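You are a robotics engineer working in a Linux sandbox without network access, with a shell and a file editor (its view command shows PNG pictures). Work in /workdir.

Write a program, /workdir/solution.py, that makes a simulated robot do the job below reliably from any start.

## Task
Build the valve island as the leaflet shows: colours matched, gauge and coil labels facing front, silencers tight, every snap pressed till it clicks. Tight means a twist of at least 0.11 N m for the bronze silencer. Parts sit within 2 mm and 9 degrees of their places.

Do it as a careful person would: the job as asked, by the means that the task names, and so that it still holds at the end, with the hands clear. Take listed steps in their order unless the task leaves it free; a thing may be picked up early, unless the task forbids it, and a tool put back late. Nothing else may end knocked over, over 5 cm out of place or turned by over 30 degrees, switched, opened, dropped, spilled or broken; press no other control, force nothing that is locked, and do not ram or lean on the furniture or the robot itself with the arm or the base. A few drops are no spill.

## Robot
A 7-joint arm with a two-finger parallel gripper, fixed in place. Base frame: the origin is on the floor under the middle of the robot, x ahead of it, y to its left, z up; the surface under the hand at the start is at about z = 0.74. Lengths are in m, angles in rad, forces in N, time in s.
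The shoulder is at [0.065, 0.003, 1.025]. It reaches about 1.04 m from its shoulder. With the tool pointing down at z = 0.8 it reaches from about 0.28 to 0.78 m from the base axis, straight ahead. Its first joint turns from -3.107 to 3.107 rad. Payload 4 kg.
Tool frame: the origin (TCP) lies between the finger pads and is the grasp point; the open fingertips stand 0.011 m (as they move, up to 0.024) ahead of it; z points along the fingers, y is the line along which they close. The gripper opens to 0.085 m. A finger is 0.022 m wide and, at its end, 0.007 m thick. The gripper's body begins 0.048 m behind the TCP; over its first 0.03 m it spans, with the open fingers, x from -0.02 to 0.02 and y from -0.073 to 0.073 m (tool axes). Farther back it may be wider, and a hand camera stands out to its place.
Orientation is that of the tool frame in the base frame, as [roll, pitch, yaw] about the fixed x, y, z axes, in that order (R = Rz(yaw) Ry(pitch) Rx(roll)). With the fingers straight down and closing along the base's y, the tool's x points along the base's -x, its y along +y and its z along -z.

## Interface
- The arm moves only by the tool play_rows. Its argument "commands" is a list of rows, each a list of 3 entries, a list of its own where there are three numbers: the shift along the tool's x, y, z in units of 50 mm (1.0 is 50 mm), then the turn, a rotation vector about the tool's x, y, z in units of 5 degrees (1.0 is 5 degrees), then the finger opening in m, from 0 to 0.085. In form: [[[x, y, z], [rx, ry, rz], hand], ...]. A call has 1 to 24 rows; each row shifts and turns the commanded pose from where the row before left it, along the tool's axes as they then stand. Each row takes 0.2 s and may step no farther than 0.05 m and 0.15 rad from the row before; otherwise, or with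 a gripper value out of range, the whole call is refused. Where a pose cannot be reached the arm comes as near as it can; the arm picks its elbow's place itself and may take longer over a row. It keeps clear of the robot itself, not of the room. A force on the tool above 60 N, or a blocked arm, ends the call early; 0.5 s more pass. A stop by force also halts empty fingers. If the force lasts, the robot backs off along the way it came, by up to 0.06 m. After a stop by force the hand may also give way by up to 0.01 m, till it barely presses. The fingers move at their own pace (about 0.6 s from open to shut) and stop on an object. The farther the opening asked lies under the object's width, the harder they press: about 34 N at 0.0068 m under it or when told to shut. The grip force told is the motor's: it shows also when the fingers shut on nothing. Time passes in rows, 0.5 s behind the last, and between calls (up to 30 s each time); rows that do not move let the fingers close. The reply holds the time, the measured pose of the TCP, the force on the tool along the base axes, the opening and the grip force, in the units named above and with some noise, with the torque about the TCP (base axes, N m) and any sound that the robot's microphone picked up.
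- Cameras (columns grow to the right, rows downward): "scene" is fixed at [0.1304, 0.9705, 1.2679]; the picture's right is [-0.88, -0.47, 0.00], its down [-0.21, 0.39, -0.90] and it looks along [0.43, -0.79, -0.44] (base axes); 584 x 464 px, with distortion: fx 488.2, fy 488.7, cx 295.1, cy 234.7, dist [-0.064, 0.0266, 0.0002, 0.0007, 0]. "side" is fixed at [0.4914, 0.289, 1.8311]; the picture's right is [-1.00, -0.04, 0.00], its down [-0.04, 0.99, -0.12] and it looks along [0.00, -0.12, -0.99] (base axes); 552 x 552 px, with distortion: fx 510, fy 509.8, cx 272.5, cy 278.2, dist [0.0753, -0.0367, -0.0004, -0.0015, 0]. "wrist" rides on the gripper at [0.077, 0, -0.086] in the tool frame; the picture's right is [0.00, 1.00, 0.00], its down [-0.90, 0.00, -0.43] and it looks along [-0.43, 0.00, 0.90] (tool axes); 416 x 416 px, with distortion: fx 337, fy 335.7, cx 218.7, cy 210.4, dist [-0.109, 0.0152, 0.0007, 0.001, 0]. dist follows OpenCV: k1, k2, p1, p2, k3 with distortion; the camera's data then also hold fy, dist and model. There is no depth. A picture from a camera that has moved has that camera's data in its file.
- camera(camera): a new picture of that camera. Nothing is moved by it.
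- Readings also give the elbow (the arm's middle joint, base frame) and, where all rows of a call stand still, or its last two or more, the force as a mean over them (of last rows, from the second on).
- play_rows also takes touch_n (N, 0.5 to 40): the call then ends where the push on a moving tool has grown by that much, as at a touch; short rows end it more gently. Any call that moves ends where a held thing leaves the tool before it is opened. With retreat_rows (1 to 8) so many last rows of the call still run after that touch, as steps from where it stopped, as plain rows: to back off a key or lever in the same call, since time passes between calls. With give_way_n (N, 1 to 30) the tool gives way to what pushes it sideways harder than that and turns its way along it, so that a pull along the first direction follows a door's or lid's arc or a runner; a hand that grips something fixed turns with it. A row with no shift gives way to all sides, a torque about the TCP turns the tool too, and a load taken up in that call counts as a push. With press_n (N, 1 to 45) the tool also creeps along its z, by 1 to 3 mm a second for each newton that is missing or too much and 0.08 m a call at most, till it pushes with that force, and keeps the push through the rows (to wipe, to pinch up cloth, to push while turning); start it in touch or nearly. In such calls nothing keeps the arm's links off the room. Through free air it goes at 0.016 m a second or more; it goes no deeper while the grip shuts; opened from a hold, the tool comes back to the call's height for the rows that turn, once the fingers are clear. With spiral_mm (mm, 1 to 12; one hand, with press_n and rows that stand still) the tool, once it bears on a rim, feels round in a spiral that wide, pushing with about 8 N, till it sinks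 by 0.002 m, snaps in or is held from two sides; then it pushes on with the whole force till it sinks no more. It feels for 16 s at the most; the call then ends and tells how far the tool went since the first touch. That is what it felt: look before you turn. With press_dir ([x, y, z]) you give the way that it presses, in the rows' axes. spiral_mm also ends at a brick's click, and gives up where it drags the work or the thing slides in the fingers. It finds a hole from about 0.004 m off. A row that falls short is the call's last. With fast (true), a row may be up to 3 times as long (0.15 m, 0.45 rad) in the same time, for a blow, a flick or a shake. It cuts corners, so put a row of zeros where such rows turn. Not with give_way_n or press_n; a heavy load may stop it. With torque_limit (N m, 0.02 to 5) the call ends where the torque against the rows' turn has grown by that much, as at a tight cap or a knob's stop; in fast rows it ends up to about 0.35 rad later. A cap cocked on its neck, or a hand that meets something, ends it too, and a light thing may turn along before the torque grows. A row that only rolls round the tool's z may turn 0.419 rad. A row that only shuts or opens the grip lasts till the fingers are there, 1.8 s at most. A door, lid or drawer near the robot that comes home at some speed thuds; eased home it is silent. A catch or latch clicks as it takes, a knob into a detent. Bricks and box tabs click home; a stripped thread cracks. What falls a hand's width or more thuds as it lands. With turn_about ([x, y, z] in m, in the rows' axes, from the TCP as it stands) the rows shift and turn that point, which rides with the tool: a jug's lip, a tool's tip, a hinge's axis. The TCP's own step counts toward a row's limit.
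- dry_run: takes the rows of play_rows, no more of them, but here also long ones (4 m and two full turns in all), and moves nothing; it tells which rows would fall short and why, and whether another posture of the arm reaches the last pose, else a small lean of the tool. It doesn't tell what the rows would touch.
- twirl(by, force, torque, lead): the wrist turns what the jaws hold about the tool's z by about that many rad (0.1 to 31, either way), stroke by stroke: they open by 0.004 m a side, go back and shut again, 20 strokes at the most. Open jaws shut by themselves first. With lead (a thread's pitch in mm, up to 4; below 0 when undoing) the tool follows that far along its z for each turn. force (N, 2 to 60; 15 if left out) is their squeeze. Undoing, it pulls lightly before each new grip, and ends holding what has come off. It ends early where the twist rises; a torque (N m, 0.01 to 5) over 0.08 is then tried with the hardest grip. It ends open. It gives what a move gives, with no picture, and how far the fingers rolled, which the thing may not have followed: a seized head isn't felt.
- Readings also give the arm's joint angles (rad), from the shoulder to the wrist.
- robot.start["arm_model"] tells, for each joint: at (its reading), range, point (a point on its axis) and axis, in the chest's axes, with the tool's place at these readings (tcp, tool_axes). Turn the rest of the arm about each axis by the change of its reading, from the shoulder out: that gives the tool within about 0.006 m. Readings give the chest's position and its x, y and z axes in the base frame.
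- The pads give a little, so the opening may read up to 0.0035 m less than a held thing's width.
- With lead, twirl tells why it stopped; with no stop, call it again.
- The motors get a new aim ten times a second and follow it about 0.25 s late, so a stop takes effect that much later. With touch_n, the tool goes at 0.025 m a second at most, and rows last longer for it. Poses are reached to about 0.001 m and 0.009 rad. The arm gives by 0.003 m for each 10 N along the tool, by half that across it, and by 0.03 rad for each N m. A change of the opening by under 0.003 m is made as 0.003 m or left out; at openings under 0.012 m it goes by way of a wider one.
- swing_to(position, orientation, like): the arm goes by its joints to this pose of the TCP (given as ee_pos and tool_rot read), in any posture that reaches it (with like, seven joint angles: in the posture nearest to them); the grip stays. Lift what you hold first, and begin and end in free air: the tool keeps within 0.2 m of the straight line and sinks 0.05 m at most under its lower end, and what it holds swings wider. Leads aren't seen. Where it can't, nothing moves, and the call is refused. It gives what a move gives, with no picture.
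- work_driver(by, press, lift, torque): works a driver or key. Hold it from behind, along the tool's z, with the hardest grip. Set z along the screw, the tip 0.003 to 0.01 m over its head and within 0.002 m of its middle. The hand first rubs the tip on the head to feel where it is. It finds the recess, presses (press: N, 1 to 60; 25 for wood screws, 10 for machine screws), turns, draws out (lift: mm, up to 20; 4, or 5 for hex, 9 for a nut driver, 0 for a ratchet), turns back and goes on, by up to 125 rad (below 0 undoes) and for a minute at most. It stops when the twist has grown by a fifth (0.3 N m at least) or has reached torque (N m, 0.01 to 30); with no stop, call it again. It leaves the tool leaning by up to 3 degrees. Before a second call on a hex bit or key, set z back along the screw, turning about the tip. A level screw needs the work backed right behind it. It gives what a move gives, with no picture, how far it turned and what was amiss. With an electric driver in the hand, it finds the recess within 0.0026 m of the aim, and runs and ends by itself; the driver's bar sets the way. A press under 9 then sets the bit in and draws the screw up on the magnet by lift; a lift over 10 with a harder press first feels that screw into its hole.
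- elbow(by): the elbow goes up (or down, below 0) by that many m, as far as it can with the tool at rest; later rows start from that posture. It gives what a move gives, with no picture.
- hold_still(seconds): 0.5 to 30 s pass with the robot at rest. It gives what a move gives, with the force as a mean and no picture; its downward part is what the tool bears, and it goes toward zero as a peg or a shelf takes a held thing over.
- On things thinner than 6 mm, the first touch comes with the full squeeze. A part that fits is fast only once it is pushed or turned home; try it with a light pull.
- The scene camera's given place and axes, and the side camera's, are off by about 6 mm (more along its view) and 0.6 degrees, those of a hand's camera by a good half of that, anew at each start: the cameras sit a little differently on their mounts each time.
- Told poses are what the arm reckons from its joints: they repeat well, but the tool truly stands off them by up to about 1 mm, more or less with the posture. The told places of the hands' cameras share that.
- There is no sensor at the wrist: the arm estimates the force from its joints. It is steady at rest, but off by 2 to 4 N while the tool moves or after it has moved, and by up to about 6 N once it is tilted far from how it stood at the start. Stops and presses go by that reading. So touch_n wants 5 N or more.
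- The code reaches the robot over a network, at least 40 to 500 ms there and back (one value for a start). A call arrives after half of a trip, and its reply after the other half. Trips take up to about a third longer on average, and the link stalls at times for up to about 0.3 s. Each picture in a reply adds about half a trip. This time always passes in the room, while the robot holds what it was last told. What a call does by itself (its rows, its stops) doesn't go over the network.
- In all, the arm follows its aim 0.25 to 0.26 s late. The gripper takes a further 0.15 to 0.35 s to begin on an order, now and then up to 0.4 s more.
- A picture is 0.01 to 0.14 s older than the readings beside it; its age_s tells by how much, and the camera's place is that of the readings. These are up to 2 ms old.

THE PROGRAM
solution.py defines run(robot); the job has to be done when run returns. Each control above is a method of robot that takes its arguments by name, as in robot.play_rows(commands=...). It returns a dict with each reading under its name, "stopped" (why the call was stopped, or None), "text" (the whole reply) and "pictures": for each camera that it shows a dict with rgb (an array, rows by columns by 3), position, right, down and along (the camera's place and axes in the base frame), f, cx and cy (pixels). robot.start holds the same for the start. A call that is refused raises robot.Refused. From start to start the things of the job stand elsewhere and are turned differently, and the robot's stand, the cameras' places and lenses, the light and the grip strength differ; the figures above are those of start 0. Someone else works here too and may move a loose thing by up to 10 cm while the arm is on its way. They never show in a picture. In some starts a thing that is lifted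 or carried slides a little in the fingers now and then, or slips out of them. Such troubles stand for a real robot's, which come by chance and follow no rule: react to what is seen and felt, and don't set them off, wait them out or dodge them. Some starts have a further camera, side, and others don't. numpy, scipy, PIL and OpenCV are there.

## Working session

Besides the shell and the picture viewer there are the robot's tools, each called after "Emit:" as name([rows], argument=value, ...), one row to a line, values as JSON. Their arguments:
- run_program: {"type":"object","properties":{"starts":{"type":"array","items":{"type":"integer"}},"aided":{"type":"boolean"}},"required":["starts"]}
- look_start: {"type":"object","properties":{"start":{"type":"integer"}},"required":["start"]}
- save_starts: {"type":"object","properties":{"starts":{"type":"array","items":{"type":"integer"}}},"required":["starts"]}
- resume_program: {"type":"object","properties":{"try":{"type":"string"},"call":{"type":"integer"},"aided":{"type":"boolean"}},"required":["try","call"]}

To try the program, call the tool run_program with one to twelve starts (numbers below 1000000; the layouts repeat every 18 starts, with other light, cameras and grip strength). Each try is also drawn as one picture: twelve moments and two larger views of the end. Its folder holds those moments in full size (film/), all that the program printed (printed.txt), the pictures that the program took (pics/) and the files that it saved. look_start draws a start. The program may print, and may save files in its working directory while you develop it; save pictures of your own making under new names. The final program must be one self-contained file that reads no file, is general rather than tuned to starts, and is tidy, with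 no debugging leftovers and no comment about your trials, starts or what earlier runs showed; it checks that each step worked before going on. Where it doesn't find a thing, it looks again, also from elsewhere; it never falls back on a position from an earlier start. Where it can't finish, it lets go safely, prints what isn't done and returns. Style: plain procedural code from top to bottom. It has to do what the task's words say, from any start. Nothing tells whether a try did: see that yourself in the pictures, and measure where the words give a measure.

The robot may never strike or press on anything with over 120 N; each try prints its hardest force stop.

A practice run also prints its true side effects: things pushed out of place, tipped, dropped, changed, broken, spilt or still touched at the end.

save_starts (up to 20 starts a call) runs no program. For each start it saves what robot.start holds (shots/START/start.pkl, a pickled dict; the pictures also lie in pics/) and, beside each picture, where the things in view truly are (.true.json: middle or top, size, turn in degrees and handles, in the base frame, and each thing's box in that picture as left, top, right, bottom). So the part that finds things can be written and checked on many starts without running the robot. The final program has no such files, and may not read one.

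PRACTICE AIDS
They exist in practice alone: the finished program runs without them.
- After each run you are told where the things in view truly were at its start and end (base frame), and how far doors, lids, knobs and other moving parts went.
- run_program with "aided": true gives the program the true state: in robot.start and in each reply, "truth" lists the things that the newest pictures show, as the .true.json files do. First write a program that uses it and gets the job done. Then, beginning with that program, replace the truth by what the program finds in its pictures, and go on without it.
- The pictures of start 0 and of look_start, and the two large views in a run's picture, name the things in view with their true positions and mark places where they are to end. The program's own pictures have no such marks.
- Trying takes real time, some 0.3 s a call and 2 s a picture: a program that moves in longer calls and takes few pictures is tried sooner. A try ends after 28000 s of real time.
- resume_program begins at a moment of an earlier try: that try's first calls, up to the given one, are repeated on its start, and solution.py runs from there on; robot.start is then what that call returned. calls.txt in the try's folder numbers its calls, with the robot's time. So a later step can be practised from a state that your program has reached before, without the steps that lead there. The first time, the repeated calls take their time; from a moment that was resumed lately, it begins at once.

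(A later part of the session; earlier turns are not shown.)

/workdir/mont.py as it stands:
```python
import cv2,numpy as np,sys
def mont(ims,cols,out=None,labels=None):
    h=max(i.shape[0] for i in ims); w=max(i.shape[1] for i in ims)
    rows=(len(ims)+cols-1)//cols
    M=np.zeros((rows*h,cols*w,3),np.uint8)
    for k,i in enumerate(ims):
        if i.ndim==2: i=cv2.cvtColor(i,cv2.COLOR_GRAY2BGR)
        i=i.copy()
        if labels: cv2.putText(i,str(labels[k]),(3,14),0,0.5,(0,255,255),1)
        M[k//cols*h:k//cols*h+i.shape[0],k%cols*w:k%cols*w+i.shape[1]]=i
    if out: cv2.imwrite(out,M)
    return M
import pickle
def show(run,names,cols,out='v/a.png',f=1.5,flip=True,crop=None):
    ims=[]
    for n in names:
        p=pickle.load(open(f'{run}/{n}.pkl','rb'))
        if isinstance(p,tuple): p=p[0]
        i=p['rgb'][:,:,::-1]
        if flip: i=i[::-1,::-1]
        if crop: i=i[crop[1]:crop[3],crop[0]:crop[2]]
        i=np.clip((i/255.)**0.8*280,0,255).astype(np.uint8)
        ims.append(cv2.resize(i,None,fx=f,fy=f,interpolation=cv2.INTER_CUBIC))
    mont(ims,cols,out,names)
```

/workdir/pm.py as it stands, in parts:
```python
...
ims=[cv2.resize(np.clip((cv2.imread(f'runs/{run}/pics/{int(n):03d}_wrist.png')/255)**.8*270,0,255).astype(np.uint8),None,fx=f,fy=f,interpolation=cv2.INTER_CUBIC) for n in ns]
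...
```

Emit:
run_program(starts=[30000,30001,30002,30003,30004,30005,30006,30007,30008,30009,30010,30011])

```text
start 30000: the program ran to its end; ended at 1168 s after 550 calls; force stops 0; side effects: none; picture: runs/028_start30000/film.png
truly, at the start (base frame, m): black solenoid coil middle [0.476, 0.412, 0.754], turned -81.0 degrees; black solenoid coil middle [0.533, 0.442, 0.754], turned -75.0 degrees; black solenoid coil middle [0.442, -0.011, 0.754], turned -60.0 degrees; black solenoid coil middle [0.581, -0.081, 0.754], turned -64.0 degrees; red clamp valve middle [0.724, 0.516, 0.754], turned -145.0 degrees; red coil cap middle [0.485, 0.094, 0.747], turned -31.0 degrees; yellow clamp valve middle [0.646, 0.432, 0.769], turned -85.0 degrees; yellow coil cap middle [0.623, 0.486, 0.747], turned -53.0 degrees; green clamp valve middle [0.675, -0.041, 0.769], turned -90.0 degrees; green coil cap middle [0.45, 0.251, 0.747], turned -154.0 degrees; blue clamp valve middle [0.698, -0.136, 0.754], turned -156.0 degrees; blue coil cap middle [0.516, 0.247, 0.747], turned 54.0 degrees; black blanking plate middle [0.411, 0.177, 0.748], turned 141.0 degrees; bronze silencer middle [0.765, 0.43, 0.78], turned -90.0 degrees; bronze silencer middle [0.765, 0.37, 0.78], turned -90.0 degrees; pressure gauge middle [0.765, -0.03, 0.781], turned -90.0 degrees
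truly, at the end (base frame, m): black solenoid coil middle [0.616, 0.246, 0.808], turned -90.0 degrees; black solenoid coil middle [0.616, 0.292, 0.808], turned -90.0 degrees; black solenoid coil middle [0.616, 0.2, 0.808], turned -90.0 degrees; black solenoid coil middle [0.616, 0.108, 0.808], turned -90.0 degrees; red clamp valve middle [0.635, 0.292, 0.8], turned -90.0 degrees; red coil cap middle [0.621, 0.292, 0.829], turned -18.0 degrees; yellow clamp valve middle [0.635, 0.246, 0.8], turned -90.0 degrees; yellow coil cap middle [0.621, 0.246, 0.829], turned -68.0 degrees; green clamp valve middle [0.635, 0.2, 0.8], turned -90.0 degrees; green coil cap middle [0.621, 0.2, 0.829], turned -167.0 degrees; blue clamp valve middle [0.635, 0.108, 0.8], turned -90.0 degrees; blue coil cap middle [0.621, 0.108, 0.829], turned 41.0 degrees; black blanking plate middle [0.635, 0.154, 0.779], turned -90.0 degrees; bronze silencer middle [0.613, 0.346, 0.787], turned -112.0 degrees; bronze silencer middle [0.659, 0.346, 0.787], turned -76.0 degrees; pressure gauge middle [0.657, 0.054, 0.787], turned -90.0 degrees
The valve island is built.

start 30001: the program ran to its end; ended at 1202 s after 543 calls; force stops 0; side effects: none; picture: runs/028_start30001/film.png
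truly, at the start (base frame, m): black solenoid coil middle [0.578, 0.43, 0.754], turned -91.0 degrees; black solenoid coil middle [0.417, 0.333, 0.754], turned -113.0 degrees; black solenoid coil middle [0.445, -0.129, 0.754], turned -69.0 degrees; black solenoid coil middle [0.509, -0.246, 0.754], turned -116.0 degrees; red clamp valve middle [0.665, 0.44, 0.769], turned -68.0 degrees; red coil cap middle [0.473, 0.009, 0.747], turned 36.0 degrees; yellow clamp valve middle [0.632, 0.323, 0.769], turned -109.0 degrees; yellow coil cap middle [0.396, 0.148, 0.747], turned 165.0 degrees; green clamp valve middle [0.617, -0.138, 0.769], turned -68.0 degrees; green coil cap middle [0.47, -0.037, 0.747], turned -41.0 degrees; blue clamp valve middle [0.714, -0.232, 0.769], turned -92.0 degrees; blue coil cap middle [0.368, 0.224, 0.747], turned 52.0 degrees; black blanking plate middle [0.706, 0.144, 0.748], turned 19.0 degrees; bronze silencer middle [0.715, 0.33, 0.78], turned -90.0 degrees; bronze silencer middle [0.715, 0.27, 0.78], turned -90.0 degrees; pressure gauge middle [0.715, -0.13, 0.781], turned -90.0 degrees
truly, at the end (base frame, m): black solenoid coil middle [0.566, 0.146, 0.808], turned -90.0 degrees; black solenoid coil middle [0.566, 0.192, 0.808], turned -90.0 degrees; black solenoid coil middle [0.566, 0.1, 0.808], turned -90.0 degrees; black solenoid coil middle [0.566, 0.008, 0.808], turned -90.0 degrees; red clamp valve middle [0.585, 0.192, 0.8], turned -90.0 degrees; red coil cap middle [0.571, 0.192, 0.829], turned 50.0 degrees; yellow clamp valve middle [0.585, 0.146, 0.8], turned -90.0 degrees; yellow coil cap middle [0.571, 0.146, 0.829], turned 169.0 degrees; green clamp valve middle [0.585, 0.1, 0.8], turned -90.0 degrees; green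 coil cap middle [0.571, 0.1, 0.829], turned -26.0 degrees; blue clamp valve middle [0.585, 0.008, 0.8], turned -90.0 degrees; blue coil cap middle [0.571, 0.008, 0.829], turned 23.0 degrees; black blanking plate middle [0.585, 0.054, 0.779], turned -90.0 degrees; bronze silencer middle [0.563, 0.246, 0.787], turned -53.0 degrees; bronze silencer middle [0.609, 0.246, 0.787], turned -88.0 degrees; pressure gauge middle [0.607, -0.046, 0.787], turned -91.0 degrees
Yellow cap: the fingers did not shut on it.
The valve island is built.

start 30002: the program ran to its end; ended at 1143 s after 530 calls; force stops 0; side effects: none; picture: runs/028_start30002/film.png
truly, at the start (base frame, m): black solenoid coil middle [0.478, 0.148, 0.754], turned -54.0 degrees; black solenoid coil middle [0.601, 0.213, 0.754], turned -108.0 degrees; black solenoid coil middle [0.521, -0.294, 0.754], turned -90.0 degrees; black solenoid coil middle [0.535, -0.376, 0.754], turned -114.0 degrees; red clamp valve middle [0.792, 0.255, 0.769], turned -123.0 degrees; red coil cap middle [0.756, -0.029, 0.747], turned 60.0 degrees; yellow clamp valve middle [0.678, 0.166, 0.769], turned -130.0 degrees; yellow coil cap middle [0.537, 0.29, 0.747], turned -174.0 degrees; green clamp valve middle [0.66, -0.278, 0.769], turned -82.0 degrees; green coil cap middle [0.371, -0.25, 0.747], turned -78.0 degrees; blue clamp valve middle [0.708, -0.395, 0.754], turned 5.0 degrees; blue coil cap middle [0.483, -0.019, 0.747], turned -142.0 degrees; black blanking plate middle [0.546, -0.112, 0.748], turned -119.0 degrees; bronze silencer middle [0.765, 0.18, 0.78], turned -90.0 degrees; bronze silencer middle [0.765, 0.12, 0.78], turned -90.0 degrees; pressure gauge middle [0.765, -0.28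, 0.781], turned -90.0 degrees
truly, at the end (base frame, m): black solenoid coil middle [0.616, -0.004, 0.808], turned -90.0 degrees; black solenoid coil middle [0.616, 0.042, 0.808], turned -90.0 degrees; black solenoid coil middle [0.616, -0.05, 0.808], turned -90.0 degrees; black solenoid coil middle [0.616, -0.142, 0.808], turned -90.0 degrees; red clamp valve middle [0.635, 0.042, 0.8], turned -90.0 degrees; red coil cap middle [0.621, 0.042, 0.829], turned 61.0 degrees; yellow clamp valve middle [0.635, -0.004, 0.8], turned -90.0 degrees; yellow coil cap middle [0.621, -0.004, 0.829], turned 157.0 degrees; green clamp valve middle [0.635, -0.05, 0.8], turned -90.0 degrees; green coil cap middle [0.621, -0.05, 0.829], turned -32.0 degrees; blue clamp valve middle [0.635, -0.142, 0.8], turned -90.0 degrees; blue coil cap middle [0.621, -0.142, 0.829], turned -157.0 degrees; black blanking plate middle [0.635, -0.096, 0.779], turned -90.0 degrees; bronze silencer middle [0.613, 0.096, 0.787], turned -121.0 degrees; bronze silencer middle [0.659, 0.096, 0.787], turned -85.0 degrees; pressure gauge middle [0.657, -0.196, 0.787], turned -90.0 degrees
The valve island is built.

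start 30003: the program ran to its end; ended at 1238 s after 613 calls; force stops 0; side effects: none; picture: runs/028_start30003/film.png
truly, at the start (base frame, m): black solenoid coil middle [0.481, 0.277, 0.754], turned 51.0 degrees; black solenoid coil middle [0.435, 0.191, 0.754], turned -58.0 degrees; black solenoid coil middle [0.538, -0.049, 0.754], turned -60.0 degrees; black solenoid coil middle [0.45, -0.189, 0.754], turned -122.0 degrees; red clamp valve middle [0.74, 0.358, 0.769], turned -98.0 degrees; red coil cap middle [0.525, -0.294, 0.747], turned -29.0 degrees; yellow clamp valve middle [0.671, 0.286, 0.769], turned -99.0 degrees; yellow coil cap middle [0.526, 0.226, 0.747], turned -162.0 degrees; green clamp valve middle [0.674, -0.162, 0.754], turned -49.0 degrees; green coil cap middle [0.554, -0.103, 0.747], turned 85.0 degrees; blue clamp valve middle [0.666, -0.285, 0.769], turned -103.0 degrees; blue coil cap middle [0.378, 0.049, 0.747], turned 133.0 degrees; black blanking plate middle [0.62, -0.412, 0.748], turned -119.0 degrees; bronze silencer middle [0.765, 0.28, 0.78], turned -90.0 degrees; bronze silencer middle [0.765, 0.22, 0.78], turned -90.0 degrees; pressure gauge middle [0.765, -0.18, 0.781], turned -90.0 degrees
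truly, at the end (base frame, m): black solenoid coil middle [0.616, 0.05, 0.808], turned -90.0 degrees; black solenoid coil middle [0.616, 0.142, 0.808], turned -90.0 degrees; black solenoid coil middle [0.616, 0.096, 0.808], turned -90.0 degrees; black solenoid coil middle [0.616, -0.042, 0.808], turned -90.0 degrees; red clamp valve middle [0.635, 0.142, 0.8], turned -90.0 degrees; red coil cap middle [0.621, 0.142, 0.829], turned 17.0 degrees; yellow clamp valve middle [0.635, 0.096, 0.8], turned -89.0 degrees; yellow coil cap middle [0.621, 0.096, 0.829], turned -177.0 degrees; green clamp valve middle [0.635, 0.05, 0.8], turned -90.0 degrees; green coil cap middle [0.621, 0.05, 0.829], turned 101.0 degrees; blue clamp valve middle [0.635, -0.042, 0.8], turned -90.0 degrees; blue coil cap middle [0.621, -0.042, 0.829], turned 117.0 degrees; black blanking plate middle [0.635, 0.004, 0.779], turned -90.0 degrees; bronze silencer middle [0.613, 0.196, 0.787], turned -133.0 degrees; bronze silencer middle [0.659, 0.196, 0.787], turned -91.0 degrees; pressure gauge middle [0.657, -0.096, 0.787], turned -90.0 degrees
Red valve: it slipped out of the fingers.
Green valve: it slipped out of the fingers.
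The valve island is built.

start 30004: the program ran to its end; ended at 1373 s after 606 calls; force stops 0; side effects: none; picture: runs/028_start30004/film.png
truly, at the start (base frame, m): black solenoid coil middle [0.451, 0.523, 0.754], turned 2.0 degrees; black solenoid coil middle [0.382, 0.35, 0.754], turned -121.0 degrees; black solenoid coil middle [0.409, -0.005, 0.754], turned -99.0 degrees; black solenoid coil middle [0.531, -0.057, 0.754], turned -122.0 degrees; red clamp valve middle [0.72, 0.527, 0.769], turned -85.0 degrees; red coil cap middle [0.409, 0.476, 0.747], turned 143.0 degrees; yellow clamp valve middle [0.6, 0.439, 0.769], turned -96.0 degrees; yellow coil cap middle [0.642, 0.578, 0.747], turned 101.0 degrees; green clamp valve middle [0.612, -0.027, 0.754], turned 101.0 degrees; green coil cap middle [0.488, 0.191, 0.747], turned -129.0 degrees; blue clamp valve middle [0.613, -0.129, 0.754], turned 7.0 degrees; blue coil cap middle [0.398, 0.301, 0.747], turned -119.0 degrees; black blanking plate middle [0.3, -0.053, 0.748], turned -131.0 degrees; bronze silencer middle [0.715, 0.43, 0.78], turned -90.0 degrees; bronze silencer middle [0.715, 0.37, 0.78], turned -90.0 degrees; pressure gauge middle [0.715, -0.03, 0.781], turned -90.0 degrees
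truly, at the end (base frame, m): black solenoid coil middle [0.566, 0.108, 0.808], turned -90.0 degrees; black solenoid coil middle [0.566, 0.292, 0.808], turned -90.0 degrees; black solenoid coil middle [0.566, 0.246, 0.808], turned -90.0 degrees; black solenoid coil middle [0.566, 0.2, 0.808], turned -90.0 degrees; red clamp valve middle [0.585, 0.292, 0.8], turned -90.0 degrees; red coil cap middle [0.571, 0.292, 0.829], turned 127.0 degrees; yellow clamp valve middle [0.585, 0.246, 0.8], turned -90.0 degrees; yellow coil cap middle [0.571, 0.246, 0.829], turned 143.0 degrees; green clamp valve middle [0.585, 0.2, 0.8], turned -90.0 degrees; green coil cap middle [0.571, 0.2, 0.829], turned -142.0 degrees; blue clamp valve middle [0.585, 0.108, 0.8], turned -90.0 degrees; blue coil cap middle [0.571, 0.108, 0.829], turned -149.0 degrees; black blanking plate middle [0.585, 0.154, 0.779], turned -90.0 degrees; bronze silencer middle [0.563, 0.346, 0.787], turned -54.0 degrees; bronze silencer middle [0.609, 0.346, 0.787], turned -91.0 degrees; pressure gauge middle [0.607, 0.054, 0.787], turned -90.0 degrees
Yellow cap: the fingers did not shut on it.
The valve island is built.

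start 30005: the program ran to its end; ended at 1256 s after 617 calls; force stops 0; side effects: none; picture: runs/028_start30005/film.png
truly, at the start (base frame, m): black solenoid coil middle [0.439, 0.492, 0.754], turned -117.0 degrees; black solenoid coil middle [0.387, 0.381, 0.754], turned -97.0 degrees; black solenoid coil middle [0.488, -0.053, 0.754], turned -123.0 degrees; black solenoid coil middle [0.487, 0.004, 0.754], turned -165.0 degrees; red clamp valve middle [0.597, 0.536, 0.769], turned -99.0 degrees; red coil cap middle [0.673, 0.178, 0.747], turned 159.0 degrees; yellow clamp valve middle [0.631, 0.458, 0.754], turned 73.0 degrees; yellow coil cap middle [0.667, 0.276, 0.747], turned 107.0 degrees; green clamp valve middle [0.633, -0.029, 0.769], turned -90.0 degrees; green coil cap middle [0.307, 0.306, 0.747], turned 66.0 degrees; blue clamp valve middle [0.641, -0.11, 0.769], turned -120.0 degrees; blue coil cap middle [0.382, 0.208, 0.747], turned 39.0 degrees; black blanking plate middle [0.657, 0.061, 0.748], turned -167.0 degrees; bronze silencer middle [0.715, 0.43, 0.78], turned -90.0 degrees; bronze silencer middle [0.715, 0.37, 0.78], turned -90.0 degrees; pressure gauge middle [0.715, -0.03, 0.781], turned -90.0 degrees
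truly, at the end (base frame, m): black solenoid coil middle [0.566, 0.292, 0.808], turned -90.0 degrees; black solenoid coil middle [0.566, 0.108, 0.808], turned -89.0 degrees; black solenoid coil middle [0.566, 0.2, 0.808], turned -90.0 degrees; black solenoid coil middle [0.566, 0.246, 0.808], turned -90.0 degrees; red clamp valve middle [0.585, 0.292, 0.8], turned -90.0 degrees; red coil cap middle [0.571, 0.292, 0.829], turned 175.0 degrees; yellow clamp valve middle [0.585, 0.246, 0.8], turned -90.0 degrees; yellow coil cap middle [0.571, 0.246, 0.829], turned 107.0 degrees; green clamp valve middle [0.585, 0.2, 0.8], turned -90.0 degrees; green coil cap middle [0.571, 0.2, 0.829], turned -33.0 degrees; blue clamp valve middle [0.585, 0.108, 0.8], turned -90.0 degrees; blue coil cap middle [0.571, 0.108, 0.829], turned 25.0 degrees; black blanking plate middle [0.585, 0.154, 0.779], turned -90.0 degrees; bronze silencer middle [0.563, 0.346, 0.787], turned -68.0 degrees; bronze silencer middle [0.609, 0.346, 0.787], turned -87.0 degrees; pressure gauge middle [0.607, 0.054, 0.787], turned -90.0 degrees
Coil on the red valve: the fingers did not shut on it.
Green cap: it had shifted in the fingers.
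Green cap: it slipped out of the fingers.
The valve island is built.

start 30006: the program ran to its end; ended at 1078 s after 568 calls; force stops 0; side effects: none; picture: runs/028_start30006/film.png
truly, at the start (base frame, m): black solenoid coil middle [0.391, 0.455, 0.754], turned -109.0 degrees; black solenoid coil middle [0.444, 0.389, 0.754], turned -49.0 degrees; black solenoid coil middle [0.481, -0.001, 0.754], turned -113.0 degrees; black solenoid coil middle [0.444, -0.078, 0.754], turned -105.0 degrees; red clamp valve middle [0.643, 0.539, 0.769], turned -82.0 degrees; red coil cap middle [0.459, 0.339, 0.747], turned -64.0 degrees; yellow clamp valve middle [0.627, 0.482, 0.769], turned -76.0 degrees; yellow coil cap middle [0.696, 0.155, 0.747], turned 97.0 degrees; green clamp valve middle [0.62, 0.028, 0.769], turned -81.0 degrees; green coil cap middle [0.505, 0.124, 0.747], turned -114.0 degrees; blue clamp valve middle [0.619, -0.047, 0.769], turned -85.0 degrees; blue coil cap middle [0.42, 0.086, 0.747], turned 138.0 degrees; black blanking plate middle [0.644, -0.137, 0.748], turned 174.0 degrees; bronze silencer middle [0.715, 0.48, 0.78], turned -90.0 degrees; bronze silencer middle [0.715, 0.42, 0.78], turned -90.0 degrees; pressure gauge middle [0.715, 0.02, 0.781], turned -90.0 degrees
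truly, at the end (base frame, m): black solenoid coil middle [0.566, 0.296, 0.808], turned -90.0 degrees; black solenoid coil middle [0.567, 0.342, 0.808], turned -90.0 degrees; black solenoid coil middle [0.566, 0.25, 0.808], turned -90.0 degrees; black solenoid coil middle [0.566, 0.158, 0.808], turned -90.0 degrees; red clamp valve middle [0.585, 0.342, 0.8], turned -90.0 degrees; red coil cap middle [0.571, 0.342, 0.829], turned -80.0 degrees; yellow clamp valve middle [0.585, 0.296, 0.8], turned -90.0 degrees; yellow coil cap middle [0.571, 0.296, 0.829], turned 98.0 degrees; green clamp valve middle [0.585, 0.25, 0.8], turned -90.0 degrees; green coil cap middle [0.571, 0.25, 0.829], turned -79.0 degrees; blue clamp valve middle [0.585, 0.158, 0.8], turned -90.0 degrees; blue coil cap middle [0.571, 0.158, 0.829], turned 134.0 degrees; black blanking plate middle [0.585, 0.204, 0.779], turned -90.0 degrees; bronze silencer middle [0.563, 0.396, 0.787], turned -121.0 degrees; bronze silencer middle [0.609, 0.396, 0.787], turned -86.0 degrees; pressure gauge middle [0.607, 0.104, 0.787], turned -90.0 degrees
Coil on the blue valve: it slipped out of the fingers.
The valve island is built.

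start 30007: the program ran to its end; ended at 1063 s after 494 calls; force stops 0; side effects: none; picture: runs/028_start30007/film.png
truly, at the start (base frame, m): black solenoid coil middle [0.472, 0.323, 0.754], turned -122.0 degrees; black solenoid coil middle [0.53, 0.312, 0.754], turned -126.0 degrees; black solenoid coil middle [0.479, -0.025, 0.754], turned -71.0 degrees; black solenoid coil middle [0.516, -0.115, 0.754], turned -98.0 degrees; red clamp valve middle [0.714, 0.491, 0.769], turned -93.0 degrees; red coil cap middle [0.515, 0.217, 0.747], turned 133.0 degrees; yellow clamp valve middle [0.653, 0.401, 0.769], turned -111.0 degrees; yellow coil cap middle [0.724, 0.1, 0.747], turned 52.0 degrees; green clamp valve middle [0.673, -0.097, 0.769], turned -96.0 degrees; green coil cap middle [0.734, 0.144, 0.747], turned 16.0 degrees; blue clamp valve middle [0.633, -0.187, 0.769], turned -81.0 degrees; blue coil cap middle [0.485, 0.537, 0.747], turned -82.0 degrees; black blanking plate middle [0.637, -0.255, 0.748], turned -5.0 degrees; bronze silencer middle [0.765, 0.38, 0.78], turned -90.0 degrees; bronze silencer middle [0.765, 0.32, 0.78], turned -90.0 degrees; pressure gauge middle [0.765, -0.08, 0.781], turned -90.0 degrees
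truly, at the end (base frame, m): black solenoid coil middle [0.616, 0.196, 0.808], turned -90.0 degrees; black solenoid coil middle [0.616, 0.242, 0.808], turned -90.0 degrees; black solenoid coil middle [0.616, 0.15, 0.808], turned -90.0 degrees; black solenoid coil middle [0.616, 0.058, 0.808], turned -90.0 degrees; red clamp valve middle [0.635, 0.242, 0.8], turned -90.0 degrees; red coil cap middle [0.621, 0.242, 0.829], turned 135.0 degrees; yellow clamp valve middle [0.635, 0.196, 0.8], turned -90.0 degrees; yellow coil cap middle [0.621, 0.196, 0.829], turned 53.0 degrees; green clamp valve middle [0.635, 0.15, 0.8], turned -90.0 degrees; green coil cap middle [0.621, 0.15, 0.829], turned 17.0 degrees; blue clamp valve middle [0.635, 0.058, 0.8], turned -90.0 degrees; blue coil cap middle [0.621, 0.058, 0.829], turned -125.0 degrees; black blanking plate middle [0.635, 0.104, 0.779], turned -90.0 degrees; bronze silencer middle [0.613, 0.296, 0.787], turned -112.0 degrees; bronze silencer middle [0.659, 0.296, 0.787], turned -77.0 degrees; pressure gauge middle [0.657, 0.004, 0.787], turned -90.0 degrees
The valve island is built.

start 30008: the program ran to its end; ended at 1099 s after 577 calls; force stops 0; side effects: none; picture: runs/028_start30008/film.png
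truly, at the start (base frame, m): black solenoid coil middle [0.591, 0.394, 0.754], turned -66.0 degrees; black solenoid coil middle [0.473, 0.343, 0.754], turned -90.0 degrees; black solenoid coil middle [0.54, -0.048, 0.754], turned -101.0 degrees; black solenoid coil middle [0.455, -0.13, 0.754], turned -107.0 degrees; red clamp valve middle [0.809, 0.388, 0.769], turned -105.0 degrees; red coil cap middle [0.717, 0.207, 0.747], turned 91.0 degrees; yellow clamp valve middle [0.665, 0.34, 0.769], turned -99.0 degrees; yellow coil cap middle [0.569, 0.121, 0.747], turned -82.0 degrees; green clamp valve middle [0.645, -0.135, 0.754], turned -172.0 degrees; green coil cap middle [0.479, -0.264, 0.747], turned 91.0 degrees; blue clamp valve middle [0.759, -0.209, 0.769], turned -119.0 degrees; blue coil cap middle [0.712, -0.039, 0.747], turned 62.0 degrees; black blanking plate middle [0.652, -0.321, 0.748], turned -161.0 degrees; bronze silencer middle [0.765, 0.33, 0.78], turned -90.0 degrees; bronze silencer middle [0.765, 0.27, 0.78], turned -90.0 degrees; pressure gauge middle [0.765, -0.13, 0.781], turned -90.0 degrees
truly, at the end (base frame, m): black solenoid coil middle [0.616, 0.192, 0.808], turned -90.0 degrees; black solenoid coil middle [0.616, 0.008, 0.808], turned -90.0 degrees; black solenoid coil middle [0.616, 0.146, 0.808], turned -90.0 degrees; black solenoid coil middle [0.616, 0.1, 0.808], turned -90.0 degrees; red clamp valve middle [0.635, 0.192, 0.8], turned -90.0 degrees; red coil cap middle [0.621, 0.192, 0.829], turned 85.0 degrees; yellow clamp valve middle [0.635, 0.146, 0.8], turned -90.0 degrees; yellow coil cap middle [0.621, 0.146, 0.829], turned -65.0 degrees; green clamp valve middle [0.635, 0.1, 0.8], turned -90.0 degrees;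 green coil cap middle [0.621, 0.1, 0.829], turned 136.0 degrees; blue clamp valve middle [0.635, 0.008, 0.8], turned -90.0 degrees; blue coil cap middle [0.621, 0.008, 0.829], turned 60.0 degrees; black blanking plate middle [0.635, 0.054, 0.779], turned -90.0 degrees; bronze silencer middle [0.613, 0.246, 0.787], turned -55.0 degrees; bronze silencer middle [0.659, 0.246, 0.787], turned -92.0 degrees; pressure gauge middle [0.657, -0.046, 0.787], turned -90.0 degrees
The valve island is built.

start 30009: the program ran to its end; ended at 1192 s after 516 calls; force stops 0; side effects: none; picture: runs/028_start30009/film.png
truly, at the start (base frame, m): black solenoid coil middle [0.439, 0.508, 0.754], turned -87.0 degrees; black solenoid coil middle [0.39, 0.408, 0.754], turned -108.0 degrees; black solenoid coil middle [0.424, 0.026, 0.754], turned -110.0 degrees; black solenoid coil middle [0.516, -0.096, 0.754], turned -82.0 degrees; red clamp valve middle [0.582, 0.591, 0.769], turned -94.0 degrees; red coil cap middle [0.418, -0.045, 0.747], turned -148.0 degrees; yellow clamp valve middle [0.623, 0.479, 0.769], turned -105.0 degrees; yellow coil cap middle [0.498, 0.16, 0.747], turned 48.0 degrees; green clamp valve middle [0.621, 0.002, 0.769], turned -95.0 degrees; green coil cap middle [0.709, -0.098, 0.747], turned 46.0 degrees; blue clamp valve middle [0.607, -0.092, 0.769], turned -80.0 degrees; blue coil cap middle [0.686, 0.187, 0.747], turned -154.0 degrees; black blanking plate middle [0.511, -0.163, 0.748], turned 21.0 degrees; bronze silencer middle [0.715, 0.48, 0.78], turned -90.0 degrees; bronze silencer middle [0.715, 0.42, 0.78], turned -90.0 degrees; pressure gauge middle [0.715, 0.02, 0.781], turned -90.0 degrees
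truly, at the end (base frame, m): black solenoid coil middle [0.566, 0.296, 0.808], turned -90.0 degrees; black solenoid coil middle [0.566, 0.342, 0.808], turned -90.0 degrees; black solenoid coil middle [0.566, 0.25, 0.808], turned -90.0 degrees; black solenoid coil middle [0.566, 0.158, 0.808], turned -90.0 degrees; red clamp valve middle [0.585, 0.342, 0.8], turned -90.0 degrees; red coil cap middle [0.571, 0.342, 0.829], turned -103.0 degrees; yellow clamp valve middle [0.585, 0.296, 0.8], turned -90.0 degrees; yellow coil cap middle [0.571, 0.296, 0.829], turned 62.0 degrees; green clamp valve middle [0.585, 0.25, 0.8], turned -90.0 degrees; green coil cap middle [0.571, 0.25, 0.829], turned 78.0 degrees; blue clamp valve middle [0.585, 0.158, 0.8], turned -90.0 degrees; blue coil cap middle [0.571, 0.158, 0.829], turned -155.0 degrees; black blanking plate middle [0.585, 0.204, 0.779], turned -90.0 degrees; bronze silencer middle [0.563, 0.396, 0.787], turned -131.0 degrees; bronze silencer middle [0.609, 0.396, 0.787], turned -87.0 degrees; pressure gauge middle [0.607, 0.104, 0.787], turned -90.0 degrees
The valve island is built.

start 30010: the program ran to its end; ended at 1050 s after 549 calls; force stops 0; side effects: none; picture: runs/028_start30010/film.png
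truly, at the start (base frame, m): black solenoid coil middle [0.476, 0.501, 0.754], turned -84.0 degrees; black solenoid coil middle [0.39, 0.327, 0.754], turned -69.0 degrees; black solenoid coil middle [0.467, 0.037, 0.754], turned -88.0 degrees; black solenoid coil middle [0.392, 0.012, 0.754], turned -110.0 degrees; red clamp valve middle [0.694, 0.525, 0.769], turned -90.0 degrees; red coil cap middle [0.725, -0.113, 0.747], turned 106.0 degrees; yellow clamp valve middle [0.617, 0.441, 0.769], turned -99.0 degrees; yellow coil cap middle [0.503, 0.316, 0.747], turned -123.0 degrees; green clamp valve middle [0.619, -0.05, 0.769], turned -87.0 degrees; green coil cap middle [0.499, 0.146, 0.747], turned -67.0 degrees; blue clamp valve middle [0.612, -0.104, 0.769], turned -107.0 degrees; blue coil cap middle [0.526, -0.03, 0.747], turned -106.0 degrees; black blanking plate middle [0.72, -0.171, 0.748], turned 112.0 degrees; bronze silencer middle [0.715, 0.43, 0.78], turned -90.0 degrees; bronze silencer middle [0.715, 0.37, 0.78], turned -90.0 degrees; pressure gauge middle [0.715, -0.03, 0.781], turned -90.0 degrees
truly, at the end (base frame, m): black solenoid coil middle [0.566, 0.108, 0.808], turned -90.0 degrees; black solenoid coil middle [0.566, 0.292, 0.808], turned -91.0 degrees; black solenoid coil middle [0.566, 0.246, 0.808], turned -90.0 degrees; black solenoid coil middle [0.566, 0.2, 0.808], turned -90.0 degrees; red clamp valve middle [0.585, 0.292, 0.8], turned -90.0 degrees; red coil cap middle [0.571, 0.292, 0.829], turned 152.0 degrees; yellow clamp valve middle [0.585, 0.246, 0.8], turned -90.0 degrees; yellow coil cap middle [0.571, 0.246, 0.829], turned -122.0 degrees; green clamp valve middle [0.585, 0.2, 0.8], turned -90.0 degrees;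 green coil cap middle [0.571, 0.2, 0.829], turned -66.0 degrees; blue clamp valve middle [0.585, 0.108, 0.8], turned -90.0 degrees; blue coil cap middle [0.571, 0.108, 0.829], turned -90.0 degrees; black blanking plate middle [0.585, 0.154, 0.779], turned -90.0 degrees; bronze silencer middle [0.563, 0.346, 0.787], turned -66.0 degrees; bronze silencer middle [0.609, 0.346, 0.787], turned -88.0 degrees; pressure gauge middle [0.607, 0.054, 0.787], turned -90.0 degrees
Blanking plate: the fingers did not shut on it.
The valve island is built.

start 30011: the program ran to its end; ended at 1079 s after 570 calls; force stops 0; side effects: none; picture: runs/028_start30011/film.png
truly, at the start (base frame, m): black solenoid coil middle [0.521, 0.419, 0.754], turned -51.0 degrees; black solenoid coil middle [0.459, 0.21, 0.754], turned -87.0 degrees; black solenoid coil middle [0.397, -0.103, 0.754], turned -125.0 degrees; black solenoid coil middle [0.512, -0.211, 0.754], turned -73.0 degrees; red clamp valve middle [0.638, 0.417, 0.754], turned -40.0 degrees; red coil cap middle [0.494, 0.269, 0.747], turned 160.0 degrees; yellow clamp valve middle [0.62, 0.335, 0.769], turned -91.0 degrees; yellow coil cap middle [0.447, 0.346, 0.747], turned -6.0 degrees; green clamp valve middle [0.616, -0.144, 0.769], turned -115.0 degrees; green coil cap middle [0.665, 0.29, 0.747], turned 98.0 degrees; blue clamp valve middle [0.604, -0.202, 0.769], turned -90.0 degrees; blue coil cap middle [0.707, 0.141, 0.747], turned 99.0 degrees; black blanking plate middle [0.598, -0.39, 0.748], turned 128.0 degrees; bronze silencer middle [0.715, 0.33, 0.78], turned -90.0 degrees; bronze silencer middle [0.715, 0.27, 0.78], turned -90.0 degrees; pressure gauge middle [0.715,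 -0.13, 0.781], turned -90.0 degrees
truly, at the end (base frame, m): black solenoid coil middle [0.566, 0.146, 0.808], turned -90.0 degrees; black solenoid coil middle [0.566, 0.192, 0.808], turned -90.0 degrees; black solenoid coil middle [0.566, 0.1, 0.808], turned -90.0 degrees; black solenoid coil middle [0.566, 0.008, 0.808], turned -90.0 degrees; red clamp valve middle [0.585, 0.192, 0.8], turned -90.0 degrees; red coil cap middle [0.571, 0.192, 0.829], turned 142.0 degrees; yellow clamp valve middle [0.585, 0.146, 0.8], turned -90.0 degrees; yellow coil cap middle [0.571, 0.146, 0.829], turned -38.0 degrees; green clamp valve middle [0.585, 0.1, 0.8], turned -90.0 degrees; green coil cap middle [0.571, 0.1, 0.829], turned 81.0 degrees; blue clamp valve middle [0.585, 0.008, 0.8], turned -90.0 degrees; blue coil cap middle [0.571, 0.008, 0.829], turned 81.0 degrees; black blanking plate middle [0.585, 0.054, 0.779], turned -90.0 degrees; bronze silencer middle [0.563, 0.246, 0.787], turned -53.0 degrees; bronze silencer middle [0.609, 0.246, 0.787], turned -83.0 degrees; pressure gauge middle [0.607, -0.046, 0.787], turned -90.0 degrees
Coil on the blue valve: it slipped out of the fingers.
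The valve island is built.
```

```bash
cd /workdir && cat pm.py; ls runs/028_start30000 runs/028_start30000/pics | head -20; head -5 runs/028_start30000/calls.txt | cut -c1-200; python - <<'EOF'
import glob,cv2,numpy as np,sys
sys.path.insert(0,'/workdir')
from mont import mont
ds=sorted(glob.glob('/workdir/runs/028_*')); ims=[]
for d in ds:
    f=sorted(glob.glob(d+'/pics/*wrist.png'),key=lambda p:int(p.split('/')[-1].split('_')[0]))[-1]
    ims.append(cv2.imread(f))
mont(ims,4,'/workdir/v/a.png',[d[-5:] for d in ds])
EOF
```

```text
import sys, cv2, numpy as np
from mont import mont
run=sys.argv[1]; cols=int(sys.argv[2]); f=float(sys.argv[3]); ns=sys.argv[4:]
ims=[cv2.resize(np.clip((cv2.imread(f'runs/{run}/pics/{int(n):03d}_wrist.png')/255)**.8*270,0,255).astype(np.uint8),None,fx=f,fy=f,interpolation=cv2.INTER_CUBIC) for n in ns]
mont(ims,cols,'v/a.png',ns)
runs/028_start30000:
calls.txt
film
film.png
pics
printed.txt
solution.py

runs/028_start30000/pics:
000_scene.json
000_scene.png
000_side.json
000_side.png
000_wrist.json
000_wrist.png
005_wrist.json
005_wrist.png
009_wrist.json
009_wrist.png
013_wrist.json
1 10.6 s swing_to
2 11.8 s play_rows
3 13.1 s hold_still
4 13.3 s camera
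5 16.2 s play_rows
```

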